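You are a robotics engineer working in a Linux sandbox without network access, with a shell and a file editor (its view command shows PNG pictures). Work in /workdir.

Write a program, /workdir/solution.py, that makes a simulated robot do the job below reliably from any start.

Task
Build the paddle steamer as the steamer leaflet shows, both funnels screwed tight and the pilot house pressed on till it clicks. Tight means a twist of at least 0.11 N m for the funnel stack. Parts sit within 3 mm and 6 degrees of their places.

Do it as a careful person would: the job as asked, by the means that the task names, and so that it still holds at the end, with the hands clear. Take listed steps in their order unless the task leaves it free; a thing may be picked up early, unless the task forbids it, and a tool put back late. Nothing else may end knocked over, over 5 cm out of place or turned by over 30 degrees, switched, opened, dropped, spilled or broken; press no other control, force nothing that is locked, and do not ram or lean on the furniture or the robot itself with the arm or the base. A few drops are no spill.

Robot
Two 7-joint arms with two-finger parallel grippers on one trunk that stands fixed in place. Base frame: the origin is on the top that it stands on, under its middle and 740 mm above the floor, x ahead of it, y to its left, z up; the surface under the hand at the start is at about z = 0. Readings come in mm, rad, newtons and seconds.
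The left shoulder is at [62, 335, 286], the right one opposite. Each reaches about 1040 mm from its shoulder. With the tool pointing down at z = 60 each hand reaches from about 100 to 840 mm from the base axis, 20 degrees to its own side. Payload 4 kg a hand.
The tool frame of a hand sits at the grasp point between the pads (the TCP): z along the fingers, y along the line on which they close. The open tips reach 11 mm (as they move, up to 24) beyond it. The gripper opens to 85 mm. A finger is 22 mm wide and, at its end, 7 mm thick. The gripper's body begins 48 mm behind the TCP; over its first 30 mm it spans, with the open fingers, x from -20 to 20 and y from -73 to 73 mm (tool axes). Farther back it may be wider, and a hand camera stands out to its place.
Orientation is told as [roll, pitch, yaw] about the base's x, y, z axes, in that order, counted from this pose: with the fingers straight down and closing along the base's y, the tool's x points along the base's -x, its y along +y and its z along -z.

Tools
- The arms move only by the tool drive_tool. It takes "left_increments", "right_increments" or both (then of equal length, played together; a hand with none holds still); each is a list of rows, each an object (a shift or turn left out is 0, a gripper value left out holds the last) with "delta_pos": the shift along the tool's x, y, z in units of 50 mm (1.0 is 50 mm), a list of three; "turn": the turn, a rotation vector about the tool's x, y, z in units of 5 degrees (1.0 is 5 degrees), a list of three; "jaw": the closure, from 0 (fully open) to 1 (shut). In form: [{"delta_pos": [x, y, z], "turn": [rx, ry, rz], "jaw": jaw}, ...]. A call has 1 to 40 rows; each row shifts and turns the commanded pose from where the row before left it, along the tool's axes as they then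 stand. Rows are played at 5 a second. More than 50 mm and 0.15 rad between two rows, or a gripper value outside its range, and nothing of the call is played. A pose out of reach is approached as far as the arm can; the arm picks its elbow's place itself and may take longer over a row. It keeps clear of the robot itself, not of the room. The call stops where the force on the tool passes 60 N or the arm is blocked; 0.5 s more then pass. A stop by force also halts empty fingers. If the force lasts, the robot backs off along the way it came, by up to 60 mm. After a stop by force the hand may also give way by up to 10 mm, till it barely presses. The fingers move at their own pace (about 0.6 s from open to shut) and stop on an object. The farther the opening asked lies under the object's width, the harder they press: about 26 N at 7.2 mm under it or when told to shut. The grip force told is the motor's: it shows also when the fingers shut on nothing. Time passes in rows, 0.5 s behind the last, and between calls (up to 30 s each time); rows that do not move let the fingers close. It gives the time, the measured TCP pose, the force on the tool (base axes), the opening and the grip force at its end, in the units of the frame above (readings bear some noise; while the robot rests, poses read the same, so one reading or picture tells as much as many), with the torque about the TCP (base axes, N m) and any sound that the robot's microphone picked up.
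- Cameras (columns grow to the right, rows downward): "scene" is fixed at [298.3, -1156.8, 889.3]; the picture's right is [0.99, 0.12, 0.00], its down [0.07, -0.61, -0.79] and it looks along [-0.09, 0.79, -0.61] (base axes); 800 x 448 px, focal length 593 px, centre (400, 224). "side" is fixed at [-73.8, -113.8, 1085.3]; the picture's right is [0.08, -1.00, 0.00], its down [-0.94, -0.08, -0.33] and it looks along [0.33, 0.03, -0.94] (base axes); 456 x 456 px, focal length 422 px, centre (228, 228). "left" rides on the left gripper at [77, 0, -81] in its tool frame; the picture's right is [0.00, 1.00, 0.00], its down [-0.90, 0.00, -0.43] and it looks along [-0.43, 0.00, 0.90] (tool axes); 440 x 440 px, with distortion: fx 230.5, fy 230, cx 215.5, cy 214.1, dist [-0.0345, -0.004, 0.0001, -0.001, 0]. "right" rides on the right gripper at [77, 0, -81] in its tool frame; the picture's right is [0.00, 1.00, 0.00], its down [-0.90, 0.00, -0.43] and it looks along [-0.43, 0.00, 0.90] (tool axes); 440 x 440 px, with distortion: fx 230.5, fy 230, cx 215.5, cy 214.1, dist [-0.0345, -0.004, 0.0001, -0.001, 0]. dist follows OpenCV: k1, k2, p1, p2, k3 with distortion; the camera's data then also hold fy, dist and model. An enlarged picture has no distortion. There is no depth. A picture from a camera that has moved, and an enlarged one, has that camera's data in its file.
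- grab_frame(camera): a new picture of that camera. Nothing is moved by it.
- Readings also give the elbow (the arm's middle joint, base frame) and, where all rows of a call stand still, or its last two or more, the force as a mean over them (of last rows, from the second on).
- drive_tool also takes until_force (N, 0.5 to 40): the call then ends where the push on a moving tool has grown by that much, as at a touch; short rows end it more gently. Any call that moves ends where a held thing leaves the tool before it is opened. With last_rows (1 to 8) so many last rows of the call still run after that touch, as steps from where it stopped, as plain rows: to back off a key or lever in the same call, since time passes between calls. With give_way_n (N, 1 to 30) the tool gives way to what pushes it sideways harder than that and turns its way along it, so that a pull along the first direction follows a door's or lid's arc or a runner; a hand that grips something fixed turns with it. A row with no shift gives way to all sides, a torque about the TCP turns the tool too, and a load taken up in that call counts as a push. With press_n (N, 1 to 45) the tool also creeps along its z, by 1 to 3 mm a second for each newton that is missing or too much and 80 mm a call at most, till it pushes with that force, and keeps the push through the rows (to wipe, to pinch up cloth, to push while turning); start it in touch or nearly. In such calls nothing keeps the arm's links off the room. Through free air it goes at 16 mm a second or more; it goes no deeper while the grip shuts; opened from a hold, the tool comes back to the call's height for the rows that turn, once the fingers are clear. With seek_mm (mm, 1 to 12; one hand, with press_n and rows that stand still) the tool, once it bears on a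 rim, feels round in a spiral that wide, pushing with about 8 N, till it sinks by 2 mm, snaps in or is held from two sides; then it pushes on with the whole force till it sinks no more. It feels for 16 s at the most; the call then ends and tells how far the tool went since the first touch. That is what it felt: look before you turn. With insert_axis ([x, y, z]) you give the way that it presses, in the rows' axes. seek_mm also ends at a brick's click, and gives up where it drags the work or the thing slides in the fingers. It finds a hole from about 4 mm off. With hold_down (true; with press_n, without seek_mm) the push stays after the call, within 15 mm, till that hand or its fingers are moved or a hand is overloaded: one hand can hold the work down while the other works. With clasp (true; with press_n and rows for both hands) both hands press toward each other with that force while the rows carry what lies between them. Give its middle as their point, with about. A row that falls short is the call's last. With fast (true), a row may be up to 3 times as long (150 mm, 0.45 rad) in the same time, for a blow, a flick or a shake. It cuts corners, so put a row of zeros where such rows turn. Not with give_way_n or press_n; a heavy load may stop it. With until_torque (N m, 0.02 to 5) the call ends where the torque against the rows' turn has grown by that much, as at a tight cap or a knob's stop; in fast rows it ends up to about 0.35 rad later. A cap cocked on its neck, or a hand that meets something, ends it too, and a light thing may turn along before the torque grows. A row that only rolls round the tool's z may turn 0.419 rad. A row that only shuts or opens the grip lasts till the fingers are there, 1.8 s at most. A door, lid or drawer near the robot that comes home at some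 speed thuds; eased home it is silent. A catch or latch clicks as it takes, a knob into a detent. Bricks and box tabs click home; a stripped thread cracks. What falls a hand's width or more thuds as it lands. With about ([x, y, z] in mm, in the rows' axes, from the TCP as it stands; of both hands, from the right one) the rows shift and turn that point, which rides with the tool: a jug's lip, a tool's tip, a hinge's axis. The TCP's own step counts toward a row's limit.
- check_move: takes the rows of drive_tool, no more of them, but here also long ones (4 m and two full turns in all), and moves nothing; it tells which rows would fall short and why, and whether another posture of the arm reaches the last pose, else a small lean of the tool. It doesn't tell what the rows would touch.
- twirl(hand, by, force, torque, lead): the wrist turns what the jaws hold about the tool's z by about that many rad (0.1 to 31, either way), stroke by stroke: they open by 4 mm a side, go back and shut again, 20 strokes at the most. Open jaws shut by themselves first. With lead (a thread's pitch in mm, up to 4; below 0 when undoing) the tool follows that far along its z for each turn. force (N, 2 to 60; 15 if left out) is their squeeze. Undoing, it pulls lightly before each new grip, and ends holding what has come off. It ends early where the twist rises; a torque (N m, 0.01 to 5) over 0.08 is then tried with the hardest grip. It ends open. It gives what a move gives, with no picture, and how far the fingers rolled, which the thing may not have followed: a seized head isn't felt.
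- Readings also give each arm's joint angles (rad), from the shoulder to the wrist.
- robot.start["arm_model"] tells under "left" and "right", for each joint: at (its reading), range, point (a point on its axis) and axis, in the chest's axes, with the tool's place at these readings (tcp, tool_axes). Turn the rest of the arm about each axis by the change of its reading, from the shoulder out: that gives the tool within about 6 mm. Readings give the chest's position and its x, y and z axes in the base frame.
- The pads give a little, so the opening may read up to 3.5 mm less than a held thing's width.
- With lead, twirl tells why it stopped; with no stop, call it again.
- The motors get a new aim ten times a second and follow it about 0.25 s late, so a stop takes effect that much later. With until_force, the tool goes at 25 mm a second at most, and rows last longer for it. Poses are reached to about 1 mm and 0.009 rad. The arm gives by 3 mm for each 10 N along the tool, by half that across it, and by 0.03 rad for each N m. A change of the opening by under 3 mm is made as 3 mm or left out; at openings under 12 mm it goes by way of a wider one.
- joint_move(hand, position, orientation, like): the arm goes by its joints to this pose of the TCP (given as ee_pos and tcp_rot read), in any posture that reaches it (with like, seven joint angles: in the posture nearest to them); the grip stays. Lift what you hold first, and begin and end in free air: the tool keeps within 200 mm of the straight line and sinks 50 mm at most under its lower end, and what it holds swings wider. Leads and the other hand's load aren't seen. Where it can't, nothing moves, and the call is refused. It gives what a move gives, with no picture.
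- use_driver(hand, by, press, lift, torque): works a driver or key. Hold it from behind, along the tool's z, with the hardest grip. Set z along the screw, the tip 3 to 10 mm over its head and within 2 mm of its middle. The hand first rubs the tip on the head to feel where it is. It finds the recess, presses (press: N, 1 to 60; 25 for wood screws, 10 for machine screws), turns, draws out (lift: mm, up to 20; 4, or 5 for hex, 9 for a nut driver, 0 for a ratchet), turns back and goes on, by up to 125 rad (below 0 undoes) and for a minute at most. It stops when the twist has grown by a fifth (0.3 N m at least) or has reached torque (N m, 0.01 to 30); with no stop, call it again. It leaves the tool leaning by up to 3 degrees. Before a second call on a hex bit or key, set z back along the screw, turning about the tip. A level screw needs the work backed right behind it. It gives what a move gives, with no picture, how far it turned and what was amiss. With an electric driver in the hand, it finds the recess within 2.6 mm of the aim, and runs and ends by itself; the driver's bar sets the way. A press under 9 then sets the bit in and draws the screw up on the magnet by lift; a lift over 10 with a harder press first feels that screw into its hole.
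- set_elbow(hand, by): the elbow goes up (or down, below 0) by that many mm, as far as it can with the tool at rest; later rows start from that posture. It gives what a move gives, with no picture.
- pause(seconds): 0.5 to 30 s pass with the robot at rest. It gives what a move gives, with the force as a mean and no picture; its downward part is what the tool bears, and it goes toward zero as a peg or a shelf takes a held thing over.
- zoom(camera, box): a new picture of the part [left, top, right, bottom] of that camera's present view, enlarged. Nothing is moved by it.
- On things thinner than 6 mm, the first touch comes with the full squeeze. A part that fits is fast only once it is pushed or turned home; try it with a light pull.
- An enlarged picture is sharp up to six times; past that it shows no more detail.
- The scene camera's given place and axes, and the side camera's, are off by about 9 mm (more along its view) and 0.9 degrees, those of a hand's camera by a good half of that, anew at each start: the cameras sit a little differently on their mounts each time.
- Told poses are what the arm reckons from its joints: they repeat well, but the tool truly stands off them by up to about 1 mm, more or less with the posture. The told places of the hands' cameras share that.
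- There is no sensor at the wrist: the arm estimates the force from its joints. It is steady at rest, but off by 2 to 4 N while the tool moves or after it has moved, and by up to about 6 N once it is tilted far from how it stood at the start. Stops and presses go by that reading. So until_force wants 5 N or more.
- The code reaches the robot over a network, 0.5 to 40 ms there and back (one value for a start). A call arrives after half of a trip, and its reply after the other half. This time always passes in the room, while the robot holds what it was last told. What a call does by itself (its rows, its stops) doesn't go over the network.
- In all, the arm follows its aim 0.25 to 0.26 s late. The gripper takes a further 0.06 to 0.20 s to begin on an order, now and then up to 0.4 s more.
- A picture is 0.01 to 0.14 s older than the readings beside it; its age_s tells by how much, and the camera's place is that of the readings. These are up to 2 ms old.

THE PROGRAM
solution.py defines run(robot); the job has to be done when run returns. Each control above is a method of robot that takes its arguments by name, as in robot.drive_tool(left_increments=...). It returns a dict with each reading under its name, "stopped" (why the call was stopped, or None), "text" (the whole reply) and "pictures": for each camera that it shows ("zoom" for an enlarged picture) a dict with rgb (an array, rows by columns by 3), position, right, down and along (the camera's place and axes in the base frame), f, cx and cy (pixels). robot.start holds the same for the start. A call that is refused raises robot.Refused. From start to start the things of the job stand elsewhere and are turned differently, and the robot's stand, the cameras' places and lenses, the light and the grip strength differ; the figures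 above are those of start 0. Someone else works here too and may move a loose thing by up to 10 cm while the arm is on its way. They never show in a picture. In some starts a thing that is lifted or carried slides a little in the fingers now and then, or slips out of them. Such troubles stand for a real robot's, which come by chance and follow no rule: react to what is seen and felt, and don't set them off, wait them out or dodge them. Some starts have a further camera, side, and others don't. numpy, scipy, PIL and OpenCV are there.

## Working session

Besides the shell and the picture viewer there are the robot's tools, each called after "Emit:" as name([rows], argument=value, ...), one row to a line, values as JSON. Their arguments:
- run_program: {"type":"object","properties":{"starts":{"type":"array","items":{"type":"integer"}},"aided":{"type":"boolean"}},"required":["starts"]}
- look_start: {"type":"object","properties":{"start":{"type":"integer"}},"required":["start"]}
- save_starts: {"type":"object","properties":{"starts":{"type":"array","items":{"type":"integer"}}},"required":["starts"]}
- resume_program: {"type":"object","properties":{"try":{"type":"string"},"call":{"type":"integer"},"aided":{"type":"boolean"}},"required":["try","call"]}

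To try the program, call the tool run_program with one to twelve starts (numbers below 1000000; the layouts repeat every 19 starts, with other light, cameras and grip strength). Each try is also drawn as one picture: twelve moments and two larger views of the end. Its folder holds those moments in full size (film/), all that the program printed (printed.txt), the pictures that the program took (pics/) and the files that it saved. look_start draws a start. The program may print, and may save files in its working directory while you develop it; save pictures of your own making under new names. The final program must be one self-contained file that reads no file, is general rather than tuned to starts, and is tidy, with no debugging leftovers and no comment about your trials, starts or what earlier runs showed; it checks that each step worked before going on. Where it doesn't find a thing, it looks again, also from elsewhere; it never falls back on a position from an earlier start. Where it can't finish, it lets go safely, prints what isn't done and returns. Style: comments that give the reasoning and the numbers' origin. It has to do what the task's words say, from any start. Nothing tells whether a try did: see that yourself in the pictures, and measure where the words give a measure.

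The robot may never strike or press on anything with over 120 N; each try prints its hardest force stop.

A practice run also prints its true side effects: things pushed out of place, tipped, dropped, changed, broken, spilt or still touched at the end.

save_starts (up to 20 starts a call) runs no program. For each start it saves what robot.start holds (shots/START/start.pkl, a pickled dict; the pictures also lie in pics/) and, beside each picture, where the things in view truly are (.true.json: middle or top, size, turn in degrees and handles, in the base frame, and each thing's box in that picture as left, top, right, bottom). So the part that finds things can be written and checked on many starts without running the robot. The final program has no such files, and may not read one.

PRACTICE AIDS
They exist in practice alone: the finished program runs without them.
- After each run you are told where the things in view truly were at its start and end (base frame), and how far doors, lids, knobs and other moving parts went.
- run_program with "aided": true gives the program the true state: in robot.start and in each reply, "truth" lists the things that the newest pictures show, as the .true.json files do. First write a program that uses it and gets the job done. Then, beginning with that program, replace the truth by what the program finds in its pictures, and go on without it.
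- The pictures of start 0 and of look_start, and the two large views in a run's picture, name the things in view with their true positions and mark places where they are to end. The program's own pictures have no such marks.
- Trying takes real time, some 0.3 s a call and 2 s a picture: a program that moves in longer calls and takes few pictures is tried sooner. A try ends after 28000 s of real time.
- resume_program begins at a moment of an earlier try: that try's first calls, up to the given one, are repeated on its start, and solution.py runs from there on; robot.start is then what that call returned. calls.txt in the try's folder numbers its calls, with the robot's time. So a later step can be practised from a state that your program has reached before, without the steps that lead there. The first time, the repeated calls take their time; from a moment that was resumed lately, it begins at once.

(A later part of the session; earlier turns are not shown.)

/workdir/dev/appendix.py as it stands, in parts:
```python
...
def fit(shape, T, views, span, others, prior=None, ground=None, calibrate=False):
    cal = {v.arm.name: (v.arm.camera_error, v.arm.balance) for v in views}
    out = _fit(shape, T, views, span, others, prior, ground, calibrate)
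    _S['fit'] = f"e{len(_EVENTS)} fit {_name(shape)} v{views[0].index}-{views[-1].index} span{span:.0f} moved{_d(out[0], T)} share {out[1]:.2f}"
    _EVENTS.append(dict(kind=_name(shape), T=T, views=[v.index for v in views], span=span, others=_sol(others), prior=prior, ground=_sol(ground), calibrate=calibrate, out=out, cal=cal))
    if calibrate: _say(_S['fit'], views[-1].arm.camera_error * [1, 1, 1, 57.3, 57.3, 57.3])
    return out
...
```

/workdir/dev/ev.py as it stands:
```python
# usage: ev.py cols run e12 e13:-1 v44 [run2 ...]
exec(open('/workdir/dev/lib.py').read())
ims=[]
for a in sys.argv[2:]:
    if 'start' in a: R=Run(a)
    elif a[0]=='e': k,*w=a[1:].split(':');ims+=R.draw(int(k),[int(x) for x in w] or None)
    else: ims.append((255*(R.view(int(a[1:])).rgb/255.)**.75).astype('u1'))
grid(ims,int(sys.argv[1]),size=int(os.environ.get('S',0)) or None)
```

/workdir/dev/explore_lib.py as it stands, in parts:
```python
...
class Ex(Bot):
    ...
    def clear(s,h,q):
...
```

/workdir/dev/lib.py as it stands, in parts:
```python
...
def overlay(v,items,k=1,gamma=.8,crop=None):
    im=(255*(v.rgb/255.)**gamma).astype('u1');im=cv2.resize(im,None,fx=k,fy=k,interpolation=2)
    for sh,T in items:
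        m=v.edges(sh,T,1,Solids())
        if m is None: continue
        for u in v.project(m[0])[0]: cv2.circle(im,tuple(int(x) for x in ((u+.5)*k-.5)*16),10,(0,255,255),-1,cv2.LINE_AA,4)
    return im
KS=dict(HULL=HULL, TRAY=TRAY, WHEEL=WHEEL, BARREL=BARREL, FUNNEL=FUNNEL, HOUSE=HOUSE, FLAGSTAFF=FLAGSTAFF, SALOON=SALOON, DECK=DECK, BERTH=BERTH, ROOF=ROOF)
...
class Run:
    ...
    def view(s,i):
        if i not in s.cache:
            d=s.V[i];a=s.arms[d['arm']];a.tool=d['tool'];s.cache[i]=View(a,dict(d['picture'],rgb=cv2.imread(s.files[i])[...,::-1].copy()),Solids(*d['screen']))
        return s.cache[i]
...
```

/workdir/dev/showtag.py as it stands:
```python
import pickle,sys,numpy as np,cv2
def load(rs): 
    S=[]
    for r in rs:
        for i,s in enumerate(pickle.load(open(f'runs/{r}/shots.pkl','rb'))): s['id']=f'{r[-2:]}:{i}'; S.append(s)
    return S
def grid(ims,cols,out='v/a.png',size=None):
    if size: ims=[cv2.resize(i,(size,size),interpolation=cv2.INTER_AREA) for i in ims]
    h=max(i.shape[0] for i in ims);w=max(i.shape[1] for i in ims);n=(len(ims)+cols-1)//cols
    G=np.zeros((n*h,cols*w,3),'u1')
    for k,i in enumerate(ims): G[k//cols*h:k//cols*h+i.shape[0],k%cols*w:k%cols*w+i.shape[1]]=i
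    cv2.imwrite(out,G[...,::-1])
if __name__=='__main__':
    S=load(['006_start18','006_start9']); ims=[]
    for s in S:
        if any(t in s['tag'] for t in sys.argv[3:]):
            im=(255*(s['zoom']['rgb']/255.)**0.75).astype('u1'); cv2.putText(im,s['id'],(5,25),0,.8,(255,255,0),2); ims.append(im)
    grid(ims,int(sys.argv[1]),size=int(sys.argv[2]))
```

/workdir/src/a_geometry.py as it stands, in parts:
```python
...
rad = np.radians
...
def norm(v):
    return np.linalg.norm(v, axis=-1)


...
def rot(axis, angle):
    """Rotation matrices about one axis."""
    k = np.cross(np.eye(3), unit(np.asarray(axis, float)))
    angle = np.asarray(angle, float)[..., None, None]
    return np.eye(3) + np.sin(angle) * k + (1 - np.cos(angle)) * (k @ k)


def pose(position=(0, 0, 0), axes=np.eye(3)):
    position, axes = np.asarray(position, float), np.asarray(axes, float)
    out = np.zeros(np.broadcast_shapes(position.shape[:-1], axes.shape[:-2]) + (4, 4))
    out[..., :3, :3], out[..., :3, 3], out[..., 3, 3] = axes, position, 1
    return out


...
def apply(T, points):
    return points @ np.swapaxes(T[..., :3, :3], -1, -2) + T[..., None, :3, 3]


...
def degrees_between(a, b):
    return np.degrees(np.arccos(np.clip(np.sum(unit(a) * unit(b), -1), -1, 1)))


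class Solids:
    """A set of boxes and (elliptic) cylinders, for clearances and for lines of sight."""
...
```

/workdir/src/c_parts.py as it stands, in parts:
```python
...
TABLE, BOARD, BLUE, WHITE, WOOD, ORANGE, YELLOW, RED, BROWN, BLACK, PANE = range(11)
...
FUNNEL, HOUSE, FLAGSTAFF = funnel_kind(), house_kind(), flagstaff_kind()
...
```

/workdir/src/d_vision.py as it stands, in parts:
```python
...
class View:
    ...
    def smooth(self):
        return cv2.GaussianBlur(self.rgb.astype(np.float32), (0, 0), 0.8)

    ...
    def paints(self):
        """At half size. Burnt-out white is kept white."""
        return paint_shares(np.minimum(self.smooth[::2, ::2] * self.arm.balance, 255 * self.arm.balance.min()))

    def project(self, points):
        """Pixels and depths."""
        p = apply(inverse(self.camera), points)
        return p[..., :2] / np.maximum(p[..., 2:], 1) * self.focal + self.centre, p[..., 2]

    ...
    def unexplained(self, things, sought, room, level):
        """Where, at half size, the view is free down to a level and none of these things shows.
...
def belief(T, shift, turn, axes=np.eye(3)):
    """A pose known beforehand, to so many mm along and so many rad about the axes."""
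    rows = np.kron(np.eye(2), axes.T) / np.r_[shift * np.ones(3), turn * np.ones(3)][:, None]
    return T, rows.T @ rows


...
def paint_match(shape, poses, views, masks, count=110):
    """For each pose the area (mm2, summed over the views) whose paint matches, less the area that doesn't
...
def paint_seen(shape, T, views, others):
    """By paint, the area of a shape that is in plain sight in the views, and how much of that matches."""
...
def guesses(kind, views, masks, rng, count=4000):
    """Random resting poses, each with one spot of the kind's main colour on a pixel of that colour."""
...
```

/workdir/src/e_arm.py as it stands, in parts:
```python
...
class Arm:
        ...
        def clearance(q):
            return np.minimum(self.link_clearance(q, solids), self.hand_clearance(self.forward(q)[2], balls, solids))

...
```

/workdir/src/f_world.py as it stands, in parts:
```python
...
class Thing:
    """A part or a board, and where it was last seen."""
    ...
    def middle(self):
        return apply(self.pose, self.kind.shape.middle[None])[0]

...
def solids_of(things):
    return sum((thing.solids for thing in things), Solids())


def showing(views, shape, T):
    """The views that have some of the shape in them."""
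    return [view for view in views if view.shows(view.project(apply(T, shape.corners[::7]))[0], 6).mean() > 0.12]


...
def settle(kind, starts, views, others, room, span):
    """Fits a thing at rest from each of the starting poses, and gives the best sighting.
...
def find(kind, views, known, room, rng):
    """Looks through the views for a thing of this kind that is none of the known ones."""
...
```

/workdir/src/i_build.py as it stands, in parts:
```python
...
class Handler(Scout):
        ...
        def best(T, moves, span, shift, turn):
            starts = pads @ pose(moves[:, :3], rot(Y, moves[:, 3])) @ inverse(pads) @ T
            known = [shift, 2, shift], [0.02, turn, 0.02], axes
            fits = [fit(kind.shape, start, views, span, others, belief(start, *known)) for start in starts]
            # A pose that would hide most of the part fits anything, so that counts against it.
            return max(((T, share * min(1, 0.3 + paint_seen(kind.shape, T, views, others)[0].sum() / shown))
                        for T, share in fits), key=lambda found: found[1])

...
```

```bash
cd /workdir && sed -n '1p;380,428p' runs/020_start12/log.txt | cut -c1-200 | grep -v "merit 0.00" | tail -20; S=330 python3 dev/ev.py 4 020_start12 e444:0:1:2:3:4:5 e1462 e1793 e2673
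```

```text
   1    1.1 > drive l 2  [345.9 -11.  329. ] tilt0 gap85.0/0 F[ 1.7  1.1 -1.3] M[-0.02  0.26  0.21] err[-0.2 -0.3  0.4]  | 
  57   89.2 ~e434 fit FLAGSTAFF v1-10 span4 moved[ 8.24 -1.52 16.73 -2.3  -2.39 -4.98] share 0.69 merit 1.03 4:0.68
  57   89.2 ~e436 fit FLAGSTAFF v1-10 span2 moved[-1.69  2.27  0.29 -0.01 -0.03  0.08] share 0.71 merit 1.05 4:0.69
  57   89.2 ~e437 fit FLAGSTAFF v1-10 span2 moved[-1.2   2.1   1.41  0.61 -1.36  0.13] share 0.60 merit 0.93 4:0.69
  57   89.2 ~e438 fit FLAGSTAFF v1-10 span2 moved[-0.27  1.27 -0.03 -0.01 -0.02 -0.  ] share 0.69 merit 1.02 4:0.68
  57   89.2 ~e439 fit FLAGSTAFF v1-10 span2 moved[-0.13  1.   -0.8  -1.03 -1.29  0.33] share 0.69 merit 1.02 4:0.67
  57   89.2 ~e440 fit FLAGSTAFF v1-10 span2 moved[ 1.28  2.31  0.27 -0.01 -0.03  0.1 ] share 0.71 merit 1.05 4:0.69
  57   89.2 ~e441 fit FLAGSTAFF v1-10 span2 moved[ 1.7   2.23  1.45  0.52 -1.5   0.2 ] share 0.71 merit 1.05 4:0.69
  57   89.2 ~e442 fit FLAGSTAFF v1-10 span2 moved[-0.19  0.8   0.28 -0.01 -0.03  0.07] share 0.71 merit 1.05 4:0.69
  57   89.2 ~e443 fit FLAGSTAFF v1-10 span2 moved[ 0.24  0.71  1.4   0.47 -1.43  0.16] share 0.71 merit 1.04 4:0.69
  57   89.2 e444 find FLAGSTAFF [339.6 289.7  36.2] [340.8 325.4  39.8] zyz[-90.4  82.3 173.4] merit=1.09
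```

View /workdir/v/a.png

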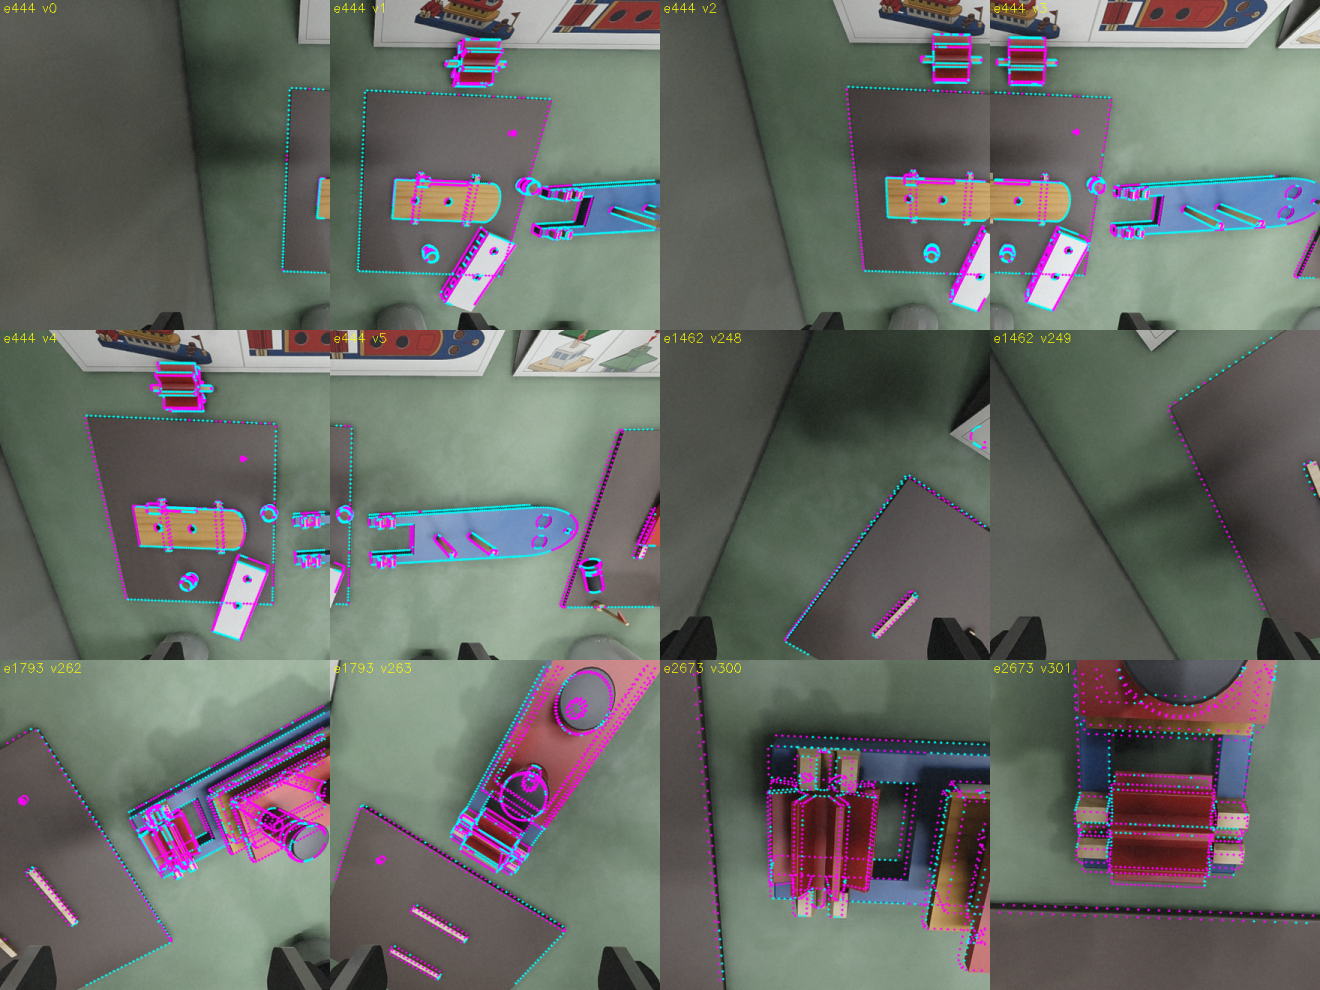

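```bash
cd /workdir && sed -n '345,427p' runs/020_start12/log.txt | grep FLAGSTAFF | cut -c14-150 | awk '!/merit 0.00/' | head -20; cat dev/t4.py; python3 - <<'E'
import json,glob
f=sorted(glob.glob('/workdir/shots/12/pics/*.true.json'))
for g in f:
    for t in (lambda d: d if isinstance(d,list) else d.get('things',d))(json.load(open(g))):
        if 'flag' in json.dumps(t): print(g,t)
E
```

```text
e434 fit FLAGSTAFF v1-10 span4 moved[ 8.24 -1.52 16.73 -2.3  -2.39 -4.98] share 0.69 merit 1.03 4:0.68
e436 fit FLAGSTAFF v1-10 span2 moved[-1.69  2.27  0.29 -0.01 -0.03  0.08] share 0.71 merit 1.05 4:0.69
e437 fit FLAGSTAFF v1-10 span2 moved[-1.2   2.1   1.41  0.61 -1.36  0.13] share 0.60 merit 0.93 4:0.69
e438 fit FLAGSTAFF v1-10 span2 moved[-0.27  1.27 -0.03 -0.01 -0.02 -0.  ] share 0.69 merit 1.02 4:0.68
e439 fit FLAGSTAFF v1-10 span2 moved[-0.13  1.   -0.8  -1.03 -1.29  0.33] share 0.69 merit 1.02 4:0.67
e440 fit FLAGSTAFF v1-10 span2 moved[ 1.28  2.31  0.27 -0.01 -0.03  0.1 ] share 0.71 merit 1.05 4:0.69
e441 fit FLAGSTAFF v1-10 span2 moved[ 1.7   2.23  1.45  0.52 -1.5   0.2 ] share 0.71 merit 1.05 4:0.69
e442 fit FLAGSTAFF v1-10 span2 moved[-0.19  0.8   0.28 -0.01 -0.03  0.07] share 0.71 merit 1.05 4:0.69
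e443 fit FLAGSTAFF v1-10 span2 moved[ 0.24  0.71  1.4   0.47 -1.43  0.16] share 0.71 merit 1.04 4:0.69
exec(open('/workdir/dev/lib.py').read())
cal=pickle.load(open('dev/cal.pkl','rb'));rng=np.random.default_rng(0);W={};IM=[]
for r in RUNS:
    if len(sys.argv)>1 and r[-2:] not in sys.argv[1:]: continue
    arms,V,T=loadviews(r);V=[v for v in V if v.tag=='tile'];t0=time.time()
    for h,a in arms.items(): a.camera_error=cal[r,h][0]
    room=measure_room(V);row=[f"L{room.poses[3,1,3]-room.halves[3,1]:.0f} R{room.poses[5,1,3]+room.halves[5,1]:.0f}"]
    row+=[str(len(room.poses)-7)]
    known=[]
    for K in KIT:
        DEBUG=K.name==os.environ.get('K');merit,th=find(K,V,known,room,rng)
        if merit<LIKELY: row.append(f'MISS {K.name} {merit:.2f}')
        if th is None: continue
        th=Thing(K,th);known.append(th);ts=[t for t in T if KINDS.get(t['name']) is K]
        if not ts: continue
        t=min(ts,key=lambda t:norm(th.middle-t['centre']));e=th.middle-t['centre'];R=th.pose[:3,:3];tilt=degrees_between(R[:,2],Z);dy=np.degrees(wrap(np.arctan2(R[1,0],R[0,0])-rad(t['yaw'])))
        if K.round or t['tilt']>30 and K is not WHEEL: dy=0
        if K is HOUSE: dy=(dy+45)%90-45
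        if K is WHEEL: dy=(dy+90)%180-90
        dt=tilt-t['tilt'] if K is not BARREL and K is not WHEEL else ((tilt-t['tilt']+22)%45-22) if K is WHEEL else abs(tilt-90)-abs(t['tilt']-90)
        if (norm(e)>3.5 and not(K is TRAY and norm(e)>200)) or abs(dy)>4 and norm(e)<200 or abs(dt)>4: row.append(f'{K.name}{e.round()} yaw{dy:.0f} tilt{tilt:.0f}/{t["tilt"]}')
    if os.environ.get('IM'): IM+=[overlay(v,[(t.kind.shape,t.pose) for t in known]) for v in V]
    W[r]=(room,[(list(KINDS.values()).index(t.kind),t.pose) for t in known])
    print(r[-2:],' '.join(row),f'{time.time()-t0:.0f}s',flush=True)
if len(sys.argv)==1: pickle.dump({k:((v[0].poses,v[0].halves,v[0].round),v[1]) for k,v in W.items()},open('dev/worlds.pkl','wb'))
elif IM: grid(IM,4)
/workdir/shots/12/pics/000_left.true.json {'name': 'toy flagstaff', 'centre': [183.0, -283.0, 44.0], 'size': [31.0, 14.0, 70.0], 'yaw': -144.0, 'tilt': 0, 'foot_top_z': [9.0, 79.0], 'box': [-17, -6, -1, 12]}
/workdir/shots/12/pics/000_right.true.json {'name': 'toy flagstaff', 'centre': [183.0, -283.0, 44.0], 'size': [31.0, 14.0, 70.0], 'yaw': -144.0, 'tilt': 0, 'foot_top_z': [9.0, 79.0]}
/workdir/shots/12/pics/000_scene.true.json {'name': 'toy flagstaff', 'centre': [183.0, -283.0, 44.0], 'size': [31.0, 14.0, 70.0], 'yaw': -144.0, 'tilt': 0, 'foot_top_z': [9.0, 79.0], 'box': [380, 252, 394, 278]}
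/workdir/shots/12/pics/000_side.true.json {'name': 'toy flagstaff', 'centre': [183.0, -283.0, 44.0], 'size': [31.0, 14.0, 70.0], 'yaw': -144.0, 'tilt': 0, 'foot_top_z': [9.0, 79.0]}
```

```bash
cd /workdir && cat > dev/refind.py <<'E'
# refind.py run event...: repeat logged finds with the present code
import sys; sys.path.insert(0,'/workdir/dev')
from lib import *
def find_args(R,k):
    e=R.E[k]
    for h,(c,b) in e['cal'].items(): R.arms[h].camera_error,R.arms[h].balance=c,b
    return KS[e['find']],[R.view(i) for i in e['views']],[Thing(KS[n],P) for n,P in e['known']],Solids(*[np.array(x,float) for x in e['room']])
def tell(kind,s): return 'None' if not s.merit else f"{Thing(kind,s.pose).middle.round()} tilt{degrees_between(s.pose[:3,2],Z):.0f} merit {s.merit:.2f}"
if __name__=='__main__':
  for a in sys.argv[1:]:
    if 'start' in a: R=Run(a); continue
    args=find_args(R,int(a)); t=time.time(); old=R.E[int(a)]['out']
    print(a,args[0].name,'was',None if old is None else Thing(args[0],old).middle.round(),'now',tell(args[0],find(*args,np.random.default_rng(int(os.environ.get('SEED',0))))),f'{time.time()-t:.0f}s',flush=True)
E
cat > /tmp/a.py <<'E'
import sys; sys.path.insert(0,'/workdir/dev')
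from refind import *
R=Run('020_start12'); kind,views,known,room=find_args(R,444)
T=pose([183,-283,9],rot(Z,rad(-144)))
for dx in (0,8.5,-8.5):
    S=T@pose([dx,0,0]); s=settle(kind,[S],views,solids_of(known),room,4); print(dx,tell(kind,s))
    if s.merit: best=s.pose
masks=[v.unexplained(known,kind,room,3) for v in views]
print(paint_match(kind.shape,best[None],views,masks), paint_seen(kind.shape,best,views,solids_of(known)))
rng=np.random.default_rng(0)
P=guesses(kind,views,masks,rng); d=norm(P[:,:3,3]-best[:3,3]); print((d<10).sum(),len(P))
sc=paint_match(kind.shape,P,views,masks); o=np.argsort(-sc)[:8]; print(sc[o]); print(P[o,:3,3].round())
ims=[]
for v,m in zip(views,masks):
    if showing([v],kind.shape,best):
        im=overlay(v,[(kind.shape,best)]); mm=cv2.resize(m.astype('u1'),im.shape[1::-1],interpolation=0); im[mm==0]//=2
        w=cv2.resize(v.paints[...,WOOD],im.shape[1::-1],interpolation=0); im[(w>.6)&(mm>0)]=(255,255,0); ims.append(im)
grid(ims,3,size=440)
E
python3 /tmp/a.py
```

```text
0 None
8.5 None
-8.5 NoneTraceback (most recent call last):
  File "/tmp/a.py", line 9, in <module>
    print(paint_match(kind.shape,best[None],views,masks), paint_seen(kind.shape,best,views,solids_of(known)))
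                                 ^^^^
NameError: name 'best' is not defined
```

View /workdir/v/a.png

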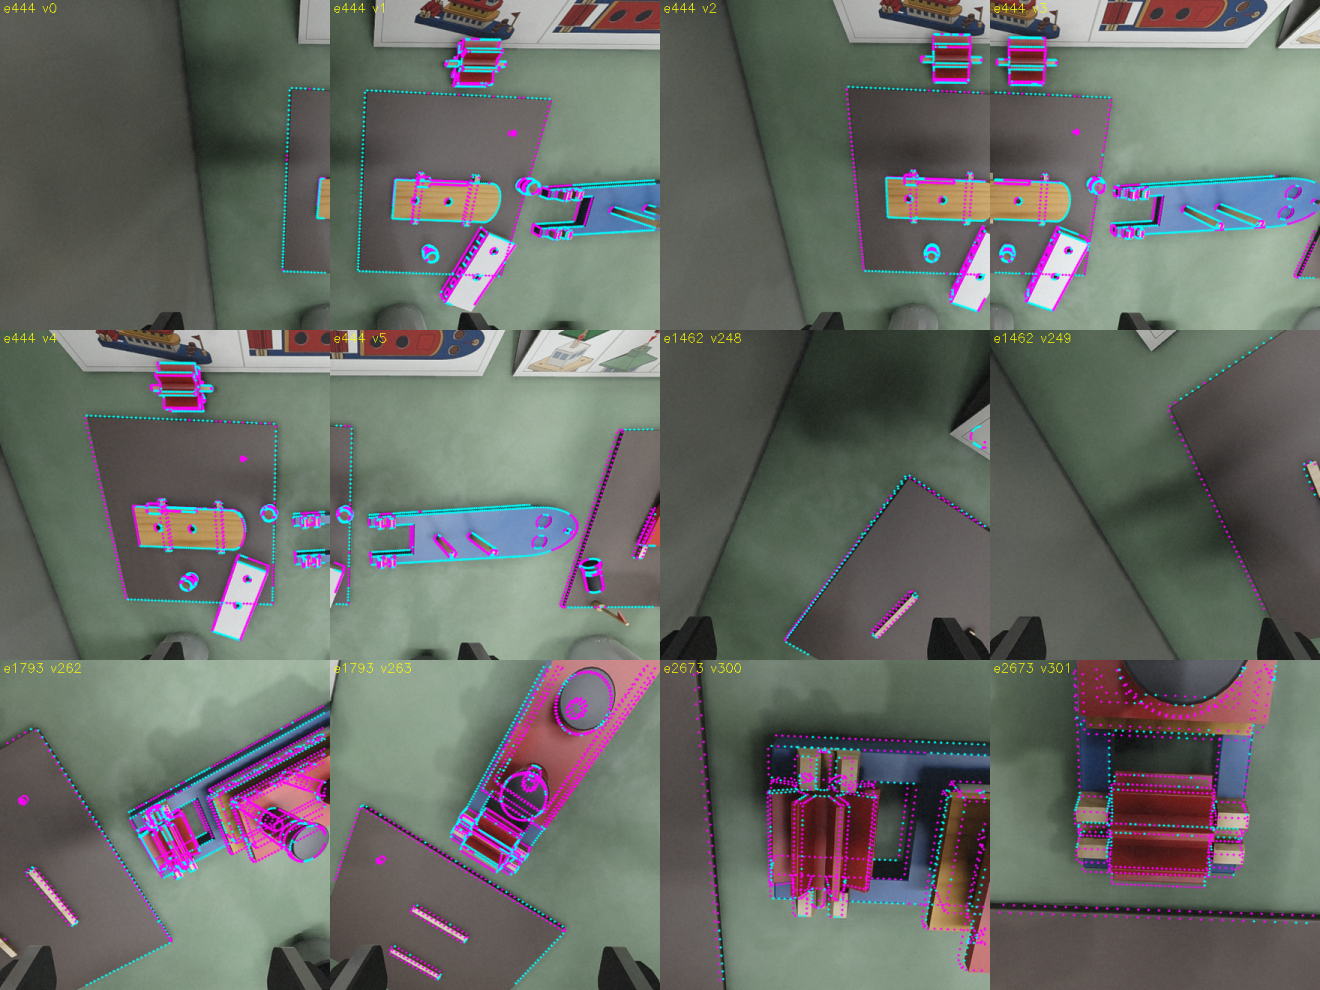

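```bash
cd /workdir && cat > /tmp/a.py <<'E'
import sys; sys.path.insert(0,'/workdir/dev')
from refind import *
R=Run('020_start12'); kind,views,known,room=find_args(R,444)
best=pose([183,-283,9],rot(Z,rad(-144)))@pose([8.5,0,0])
near=showing(views,kind.shape,best); others=solids_of(known)
T,share=fit(kind.shape,best,near,4,others,belief(best,[20,20,.7],[.003,.003,.4])); print(dd(T,best),share, np.array(paint_seen(kind.shape,T,near,others)).round())
masks=[v.unexplained(known,kind,room,3) for v in views]
ims=[];i2=[]
for v,m in zip(views,masks):
    if v in near:
        u=v.project(apply(best,kind.shape.middle[None]))[0][0].astype(int); 
        raw=(255*(v.rgb/255.)**.8).astype('u1')
        im=overlay(v,[(kind.shape,T)]); mm=cv2.resize(m.astype('u1'),im.shape[1::-1],interpolation=0); im[mm==0]//=2
        w=cv2.resize(v.paints[...,WOOD],im.shape[1::-1],interpolation=0); im[(w>.6)&(mm>0)]=(255,255,0)
        c=lambda im: cv2.resize(np.pad(im,((50,50),(50,50),(0,0)))[u[1]:u[1]+100,u[0]:u[0]+100],(300,300),interpolation=2)
        ims.append(c(raw)); i2.append(c(im))
        p=v.project(apply(T,np.array([[0,0,8.],[0,0,30],[0,0,45]])))[0].astype(int); 
        p=np.clip(p,0,v.size-1); print(cv2.cvtColor((v.smooth[p[:,1],p[:,0]]*v.arm.balance).astype('f4')[None],cv2.COLOR_RGB2HSV)[0].round(2).tolist())
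grid(ims+i2,len(ims),size=260)
E
python3 /tmp/a.py
```

```text
[ 1.05 -0.22  0.2  -0.03  0.02  0.17] 0.7825123218365467 [[   0.    0.    0.    0. 1819.    0.    0.  600.    0.    0.    0.]
 [   0.    0.    0.    0. 1259.    0.    0.  132.    0.    0.    0.]]
[[36.849998474121094, 0.5400000214576721, 97.05000305175781], [37.83000183105469, 0.550000011920929, 90.08999633789062], [39.029998779296875, 0.5799999833106995, 101.69999694824219]]
[[36.220001220703125, 0.41999998688697815, 157.67999267578125], [37.029998779296875, 0.6000000238418579, 80.66999816894531], [38.220001220703125, 0.5600000023841858, 76.41999816894531]]
[[38.11000061035156, 0.3799999952316284, 194.6999969482422], [36.310001373291016, 0.5899999737739563, 74.47000122070312], [24.739999771118164, 0.6899999976158142, 95.5999984741211]]
[[37.75, 0.4000000059604645, 151.41000366210938], [38.029998779296875, 0.6100000143051147, 70.26000213623047], [22.31999969482422, 0.6800000071525574, 70.1500015258789]]
[[37.9900016784668, 0.41999998688697815, 128.5399932861328], [20.700000762939453, 0.5199999809265137, 113.13999938964844], [16.06999969482422, 0.44999998807907104, 145.5500030517578]]
```

View /workdir/v/a.png

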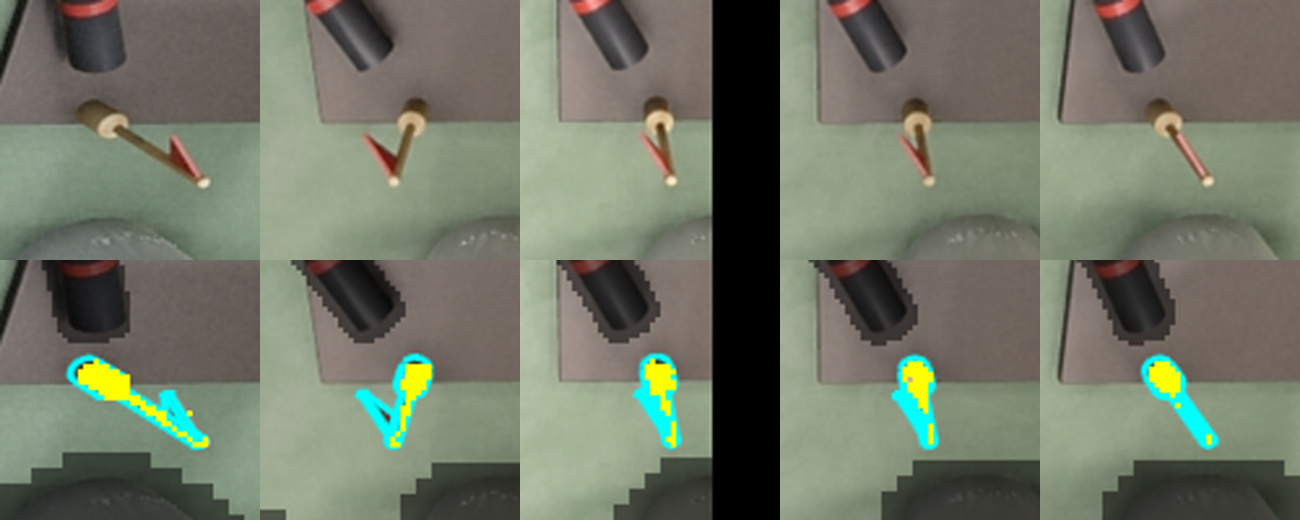

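```bash
cd /workdir && cat > /tmp/a.py <<'E'
import sys; sys.path.insert(0,'/workdir/dev')
from refind import *
for name in sys.argv[1:]:
  R=Run(name)
  for k,e in enumerate(R.E):
    if 'find' not in e or e['out'] is None or e['find'] in('HULL','TRAY'): continue
    kind,views,known,room=find_args(R,k); T=e['out']; others=solids_of(known); near=showing(views,kind.shape,T)
    d=others.clearance(apply(T,kind.shape.points)); dr=room.clearance(apply(T,kind.shape.points))
    s,m=paint_seen(kind.shape,T,near,others); b,_=paint_seen(kind.shape,T,near,Solids())
    vis=s.sum()/b.sum()
    if kind is FLAGSTAFF or d.min()<-2 or dr.min()<-3 or vis<.7: print(name,k,kind.name,Thing(kind,T).middle.round(),f'deep {d.min():.1f} >2:{(d<-2).mean():.2f} room {dr.min():.1f} vis {vis:.2f} red {s[RED]/s.sum():.2f} {m[RED]/(s[RED]+1e-9):.2f} area {s.sum()/len(near)/kind.shape.areas.sum():.2f}')
    R.cache.clear()
E
python3 /tmp/a.py 020_start12 020_start3 020_start8 020_start14 019_start7 019_start17 019_start6
```

```text
020_start12 444 flagstaff [340. 290.  36.] deep -0.7 >2:0.00 room 24.4 vis 1.00 red 0.02 0.00 area 0.16
020_start12 1462 flagstaff [516. 370.  70.] deep 40.0 >2:0.00 room 0.8 vis 1.00 red 0.00 0.00 area 0.06
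020_start12 1629 flagstaff [-137.  423.    7.] deep 40.0 >2:0.00 room 0.1 vis 1.00 red 0.00 0.00 area 0.19
020_start12 1704 flagstaff [298.  84.  38.] deep -8.5 >2:0.48 room 16.7 vis 0.16 red 0.00 0.00 area 0.02
020_start12 1766 flagstaff [307.  90.  29.] deep -6.7 >2:0.40 room 22.1 vis 0.14 red 0.12 0.67 area 0.04
020_start12 1793 flagstaff [306.  97.  30.] deep -11.2 >2:0.52 room 23.5 vis 0.21 red 0.15 0.34 area 0.06
020_start12 1842 flagstaff [306.  89.  29.] deep -6.3 >2:0.33 room 22.2 vis 0.14 red 0.19 0.60 area 0.04
020_start12 1899 flagstaff [516.  74.  31.] deep 40.0 >2:0.00 room -7.2 vis 1.00 red 0.00 0.00 area 0.04
020_start12 1975 flagstaff [309.  94.  31.] deep -11.2 >2:0.43 room 24.0 vis 0.16 red 0.00 0.00 area 0.05
020_start12 2042 flagstaff [300.  90.  32.] deep -7.0 >2:0.41 room 24.7 vis 0.16 red 0.35 0.49 area 0.05
020_start12 2092 flagstaff [506.  92.  21.] deep 40.0 >2:0.00 room -0.3 vis 1.00 red 0.04 0.00 area 0.09
020_start12 2164 flagstaff [309.  93.  31.] deep -9.7 >2:0.48 room 24.5 vis 0.15 red 0.00 0.00 area 0.05
020_start12 2202 flagstaff [298.  77.  27.] deep -10.7 >2:0.49 room 16.2 vis 0.16 red 0.82 0.94 area 0.05
020_start12 2260 flagstaff [502. 217.   7.] deep 32.2 >2:0.00 room -7.2 vis 1.00 red 0.00 0.00 area 0.07
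020_start12 2321 flagstaff [308.  82.  30.] deep -11.1 >2:0.44 room 23.4 vis 0.19 red 0.14 1.00 area 0.06
020_start12 2378 flagstaff [306.  88.  32.] deep -5.6 >2:0.30 room 20.0 vis 0.18 red 0.27 0.55 area 0.06
020_start12 2436 flagstaff [307.  90.  29.] deep -7.5 >2:0.43 room 22.3 vis 0.15 red 0.11 1.00 area 0.05
020_start12 2520 flagstaff [308.  99.  31.] deep -11.9 >2:0.45 room 24.2 vis 0.20 red 0.00 0.00 area 0.06
020_start12 2586 flagstaff [306.  88.  29.] deep -5.7 >2:0.31 room 22.2 vis 0.11 red 0.14 1.00 area 0.04
020_start12 2645 flagstaff [307.  90.  29.] deep -7.7 >2:0.44 room 22.5 vis 0.13 red 0.08 1.00 area 0.04
020_start12 2673 flagstaff [247.  -0.  61.] deep -2.3 >2:0.02 room 40.0 vis 0.30 red 1.00 0.86 area 0.01
020_start12 2702 flagstaff [299.  84.  30.] deep -11.8 >2:0.44 room 22.8 vis 0.16 red 0.30 0.85 area 0.05
020_start12 2722 flagstaff [519. 203.  24.] deep 40.0 >2:0.00 room -12.8 vis 1.00 red 0.00 0.00 area 0.03
020_start12 2754 flagstaff [352. 108.  73.] deep -0.2 >2:0.00 room 38.4 vis 1.00 red 0.33 0.91 area 0.20
020_start12 2827 flagstaff [301.  81.  30.] deep -11.8 >2:0.50 room 22.9 vis 0.32 red 0.63 0.61 area 0.10
020_start12 2840 flagstaff [516. 191.  24.] deep 40.0 >2:0.00 room -6.4 vis nan red nan 0.00 area nan
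020_start12 2914 flagstaff [289.  97.  31.] deep -11.9 >2:0.48 room 24.1 vis 0.34 red 1.00 1.00 area 0.03
020_start3 195 funnel [ 460. -432.   17.] deep -2.1 >2:0.00 room -0.0 vis 1.00 red 0.10 0.96 area 0.24
020_start3 458 flagstaff [ 229. -357.   44.] deep -1.3 >2:0.00 room 8.8 vis 1.00 red 0.19 0.70 area 0.15
020_start8 406 flagstaff [ 464. -305.   44.] deep -0.4 >2:0.00 room 8.9 vis 1.00 red 0.31 0.27 area 0.14
020_start14 412 flagstaff [ 334. -251.   44.] deep -0.7 >2:0.00 room 9.3 vis 1.00 red 0.33 0.66 area 0.16
019_start7 368 flagstaff [ 259. -100.   45.] deep 1.0 >2:0.00 room 9.8 vis 1.00 red 0.31 0.66 area 0.18
019_start17 457 flagstaff [ 384. -259.   44.] deep -1.1 >2:0.00 room 8.6 vis 1.00 red 0.17 0.41 area 0.10
019_start6 445 flagstaff [ 241. -407.   44.] deep -0.6 >2:0.00 room 9.1 vis 1.00 red 0.20 0.39 area 0.16/tmp/a.py:10: RuntimeWarning: invalid value encountered in scalar divide
  vis=s.sum()/b.sum()
/tmp/a.py:11: RuntimeWarning: invalid value encountered in scalar divide
  if kind is FLAGSTAFF or d.min()<-2 or dr.min()<-3 or vis<.7: print(name,k,kind.name,Thing(kind,T).middle.round(),f'deep {d.min():.1f} >2:{(d<-2).mean():.2f} room {dr.min():.1f} vis {vis:.2f} red {s[RED]/s.sum():.2f} {m[RED]/(s[RED]+1e-9):.2f} area {s.sum()/len(near)/kind.shape.areas.sum():.2f}')
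```

```bash
cd /workdir && cat dev/seats.sh dev/sub.py; for d in runs/019* runs/020*; do echo -n "${d#runs/}: "; grep -E "= wrench|> twirl|# tighten" $d/log.txt | sed -E 's/.*= wrench (-?[0-9.]+).*/\1/; s/.*# tighten.*/||/; s/.*> twirl.*gap([0-9.]+).*/tw/' | tr '\n' ' '; grep -oE "gap[0-9.]+/[0-9]+" $d/log.txt | cut -d/ -f2 | sort -n | tail -1; done; grep -A14 -m1 "# tighten" runs/020_start8/log.txt | cut -c1-330
```

```text
#!/bin/bash
# per run: feel_down heights, offsets after seating, wrench readings, sounds
for d in runs/$1*; do echo -n "${d#runs/}: "; grep -E "# build_in|= feel_down|# fit_on|# set_down|# press|heard:|= offset|= wrench|# review" $d/log.txt | awk -v all=${ALL:-0} '/# build_in/{printf "; %s", substr($5,1,3); show=all||($5~/FUN|FLA|HOU/)} /# review/{printf "; REV"; show=1} show&&/# fit_on/{printf " fit"} show&&/# set_down/{printf " set"} /# press/{printf " press"} /= wrench/{printf " w%s", $5} show&&/= feel_down/{printf " %.1f", $5} /heard:/{sub(/.*heard: /,""); printf " [%s]", substr($0,1,6)} show&&/= offset/{s=sprintf(" (%.1f %.1f %.1f %.1f)", $5,$6,$7,$8); if ($5<15 && s!=last) printf "%s", s; last=s}' | cut -c1-${W:-900}; echo; done
def sub(f,a,b,n=1):
    f=f if '/' in f else __import__('glob').glob(f'/workdir/src/{f}_*.py')[0]
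    s=open(f).read()
    assert s.count(a)>=1,(f,a)
    assert n==0 or s.count(a)==n,(f,a,s.count(a))
    open(f,'w').write(s.replace(a,b))
def between(f,a,b,new):
    "replace from the start of a up to (not including) b; b=None: to the end"
    f=f if '/' in f else __import__('glob').glob(f'/workdir/src/{f}_*.py')[0]
    s=open(f).read()
    assert s.count(a)==1,(f,a,s.count(a))
    i=s.index(a);j=len(s) if b is None else s.index(b,i+1)
    open(f,'w').write(s[:i]+new+s[j:])
019_start1: || tw tw -0.16 tw -0.19 tw -0.06 || tw -0.06 tw -0.12 tw 0.05 0.06 -0.11 tw -0.08 || tw -0.12 tw 0.04 tw -0.02 tw -0.11 || tw -0.13 tw -0.05 tw -0.16 tw -0.20 || tw 0.05 -0.08 tw -0.13 tw -0.11 tw -0.05 || tw -0.17 tw -0.04 tw -0.14 tw 0.06 -0.15 || tw -0.06 tw -0.02 tw -0.12 tw -0.12 || tw -0.02 tw -0.16 tw -0.10 tw -0.07 || tw -0.10 tw -0.10 tw -0.19 tw -0.07 || tw -0.11 tw -0.17 tw -0.11 tw -0.07 || tw -0.16 tw -0.13 tw -0.06 tw -0.17 || tw -0.20 tw 0.08 -0.06 tw -0.07 tw -0.04 || tw -0.13 tw 0.06 0.04 tw -0.18 tw 0.01 41
019_start10: || tw tw -0.02 tw -0.17 tw -0.11 || tw -0.07 tw -0.02 tw -0.12 tw 0.01 || tw -0.11 tw -0.05 tw -0.07 tw -0.08 || tw -0.09 tw -0.11 tw -0.05 tw -0.02 || tw -0.05 tw 0.25 -0.10 tw -0.21 tw -0.21 || tw -0.14 tw 0.06 -0.10 tw -0.09 tw -0.19 || tw -0.11 tw 0.00 tw -0.16 tw -0.02 || tw -0.05 tw -0.11 tw 0.01 tw -0.08 || tw -0.19 tw 0.05 tw -0.01 tw -0.11 || tw -0.15 tw -0.13 tw -0.14 tw -0.13 || tw -0.05 tw -0.09 tw -0.13 tw -0.09 || tw -0.23 tw -0.15 tw -0.06 tw 0.01 32
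019_start13: || tw tw -0.14 tw -0.07 tw -0.01 || tw -0.08 tw -0.08 tw -0.13 tw -0.09 || tw -0.07 tw -0.06 tw 0.07 -0.01 tw 0.09 -0.13 || tw -0.18 tw -0.05 tw -0.04 tw -0.18 || tw 0.25 -0.12 tw -0.18 tw -0.08 tw 0.03 || tw -0.10 tw -0.01 tw -0.12 tw -0.09 || tw -0.10 tw -0.08 tw -0.15 tw -0.06 || tw -0.10 tw -0.01 tw -0.04 tw -0.12 || tw -0.08 tw -0.06 tw 0.01 tw -0.14 || tw -0.08 tw -0.15 tw 0.01 tw -0.20 || tw -0.10 tw -0.04 tw -0.07 tw -0.08 || tw -0.13 tw -0.24 tw 0.02 tw 0.14 -0.15 || tw -0.10 tw -0.17 tw -0.04 tw -0.14 31
019_start17: || tw tw -0.06 tw -0.02 tw -0.11 || tw -0.20 tw -0.09 tw -0.10 tw -0.13 || tw 0.01 tw -0.07 tw -0.04 tw -0.08 || tw 0.02 tw -0.19 tw -0.10 tw -0.07 || tw -0.20 tw -0.18 tw -0.12 tw -0.07 || tw -0.09 tw -0.11 tw -0.15 tw -0.11 || tw -0.22 tw -0.03 tw -0.19 tw -0.08 || tw -0.09 tw -0.07 tw -0.08 tw -0.08 || tw -0.17 tw -0.15 tw -0.07 tw -0.05 || tw -0.21 tw -0.12 tw -0.03 tw -0.02 || tw 0.14 -0.18 tw -0.11 tw 0.02 tw -0.07 || tw -0.12 tw -0.02 tw -0.11 tw -0.15 37
019_start3: 26
019_start6: || tw tw -0.10 tw -0.16 tw -0.15 || tw -0.10 tw -0.31 tw -0.12 tw -0.14 || tw -0.07 tw -0.08 tw -0.06 tw -0.09 || tw -0.08 tw -0.12 tw -0.12 tw 0.06 -0.06 || tw -0.06 tw -0.05 tw -0.11 tw -0.14 || tw 0.00 tw -0.08 tw -0.09 tw -0.08 || tw -0.01 tw -0.08 tw -0.14 tw -0.08 || tw -0.12 tw -0.09 tw -0.12 tw -0.07 || tw -0.10 tw -0.08 tw 0.03 tw -0.05 || tw -0.13 tw -0.11 tw -0.10 tw -0.15 || tw -0.14 tw -0.12 tw -0.07 tw 0.22 -0.24 || tw -0.12 tw -0.07 tw -0.11 tw -0.08 26
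019_start7: || tw tw -0.06 tw -0.09 tw -0.04 || tw -0.19 tw -0.13 tw -0.01 tw -0.07 || tw -0.01 tw -0.05 tw -0.07 tw -0.11 || tw -0.09 tw -0.06 tw -0.12 tw -0.10 || tw -0.21 tw -0.09 tw -0.12 tw -0.09 || tw -0.06 tw -0.08 tw -0.08 tw -0.05 || tw -0.13 tw 0.04 tw -0.10 tw -0.16 || tw -0.10 tw -0.22 tw -0.11 tw -0.01 || tw -0.05 tw -0.02 tw -0.11 tw -0.05 || tw -0.05 tw -0.10 tw -0.15 tw -0.14 || tw -0.09 tw -0.07 tw -0.12 tw -0.09 || tw -0.01 tw -0.06 tw -0.14 tw -0.07 || tw -0.10 tw -0.08 tw -0.10 tw -0.06 28
020_start12: || tw tw 0.23 0.23 || tw tw 0.35 0.46 38
020_start14: || tw tw 0.34 0.40 || tw tw 0.52 0.38 41
020_start3: 25
020_start8: || tw tw 0.21 0.21 || tw tw 0.12 0.18 0.10 0.13 0.09 0.11 tw 0.12 0.22 30
 408  544.6  # tighten left FUNNEL@[309.  31. 123.]
 409  612.5   > twirl l 0 {'by': 31.0, 'force': 15, 'torque': 0.05, 'lead': 3.0} [308.4  33.2 164. ] tilt1 gap37.9/0 F[ 0.6 -0.2 -0.6] M[-0.05  0.03  0.12]   | fingers rolled: 14.835 / strokes: 5
 410  650.0   > twirl l 0 {'by': 31.0, 'force': 15, 'torque': 0.05, 'lead': 3.0} [308.4  33.3 162.6] tilt1 gap37.9/0 F[-0.2  0.5 -0.7] M[-0.1  -0.05 -0.03]  STOP the twist at the wrist rose to the torque asked for | fingers rolled: 3.543 / strokes: 4 / stopped: 
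 410  650.0   # wrench left
 411  650.7    > drive l 1  [308.4  33.3 162.6] tilt1 gap37.9/0 F[-0.2  0.5 -0.6] M[-0.1  -0.05 -0.01] err[0. 0. 0.]  | 
 412  651.6    > drive l 1  [308.4  33.3 162.6] tilt1 gap25.2/30 F[ 0.1  0.5 -0.7] M[-0.07  0.01 -0.02] err[0. 0. 0.]  | 
 413  653.9    > drive l 9 {'press_n': 8.100000000000001, 'insert_axis': array([ 0.01, -0.01,  1.  ])} [308.3  33.4 162.4] tilt1 gap25.2/29 F[-2.1  1.9  7.2] M[ 0.03 -0.2   0.29] err[-0.1  0.1 -0.2]  | 
 414  656.2    > drive l 5  [308.3  33.4 162.4] tilt1 gap37.9/0 F[-0.6  0.3 -0.1] M[-0.01 -0.2   0.08] err[0. 0. 0.]  | 
 415  657.3    > drive l 3  [308.6  33.4 159.5] tilt1 gap37.9/0 F[-0.1 -0.9 -0.9] M[ 0.04 -0.02  0.07] err[ 0.2  0.1 -3.1]  | 
 415  657.3   = wrench 0.21 cpu0
 415  657.3   # wrench left
 416  658.0    > drive l 1  [308.5  33.3 159.4] tilt1 gap37.9/0 F[-0.1 -0.9 -1. ] M[ 0.05 -0.03  0.04] err[-0.1 -0.1 -0.1]  | 
 417  659.1    > drive l 1  [308.5  33.3 159.4] tilt1 gap25.6/30 F[-0.1 -0.9 -0.9] M[ 0.05 -0.01  0.07] err[-0.1 -0.1 -0.1]  | 
 418  661.4    > drive l 9 {'press_n': 8.208, 'insert_axis': array([ 0.01, -0.02,  1.  ])} [308.   33.2 158.3] tilt1 gap25.2/30 F[-0.6  2.5  8.2] M[-0.06  0.07  0.13] err[-0.6 -0.2 -1.2]  | 
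 419  663.8    > drive l 5  [307.9  33.2 158.3] tilt1 gap37.9/0 F[ 0.5  0.7 -1.2] M[-0.18  0.01 -0.08] err[-0.1  0.   0. ]  | 
```

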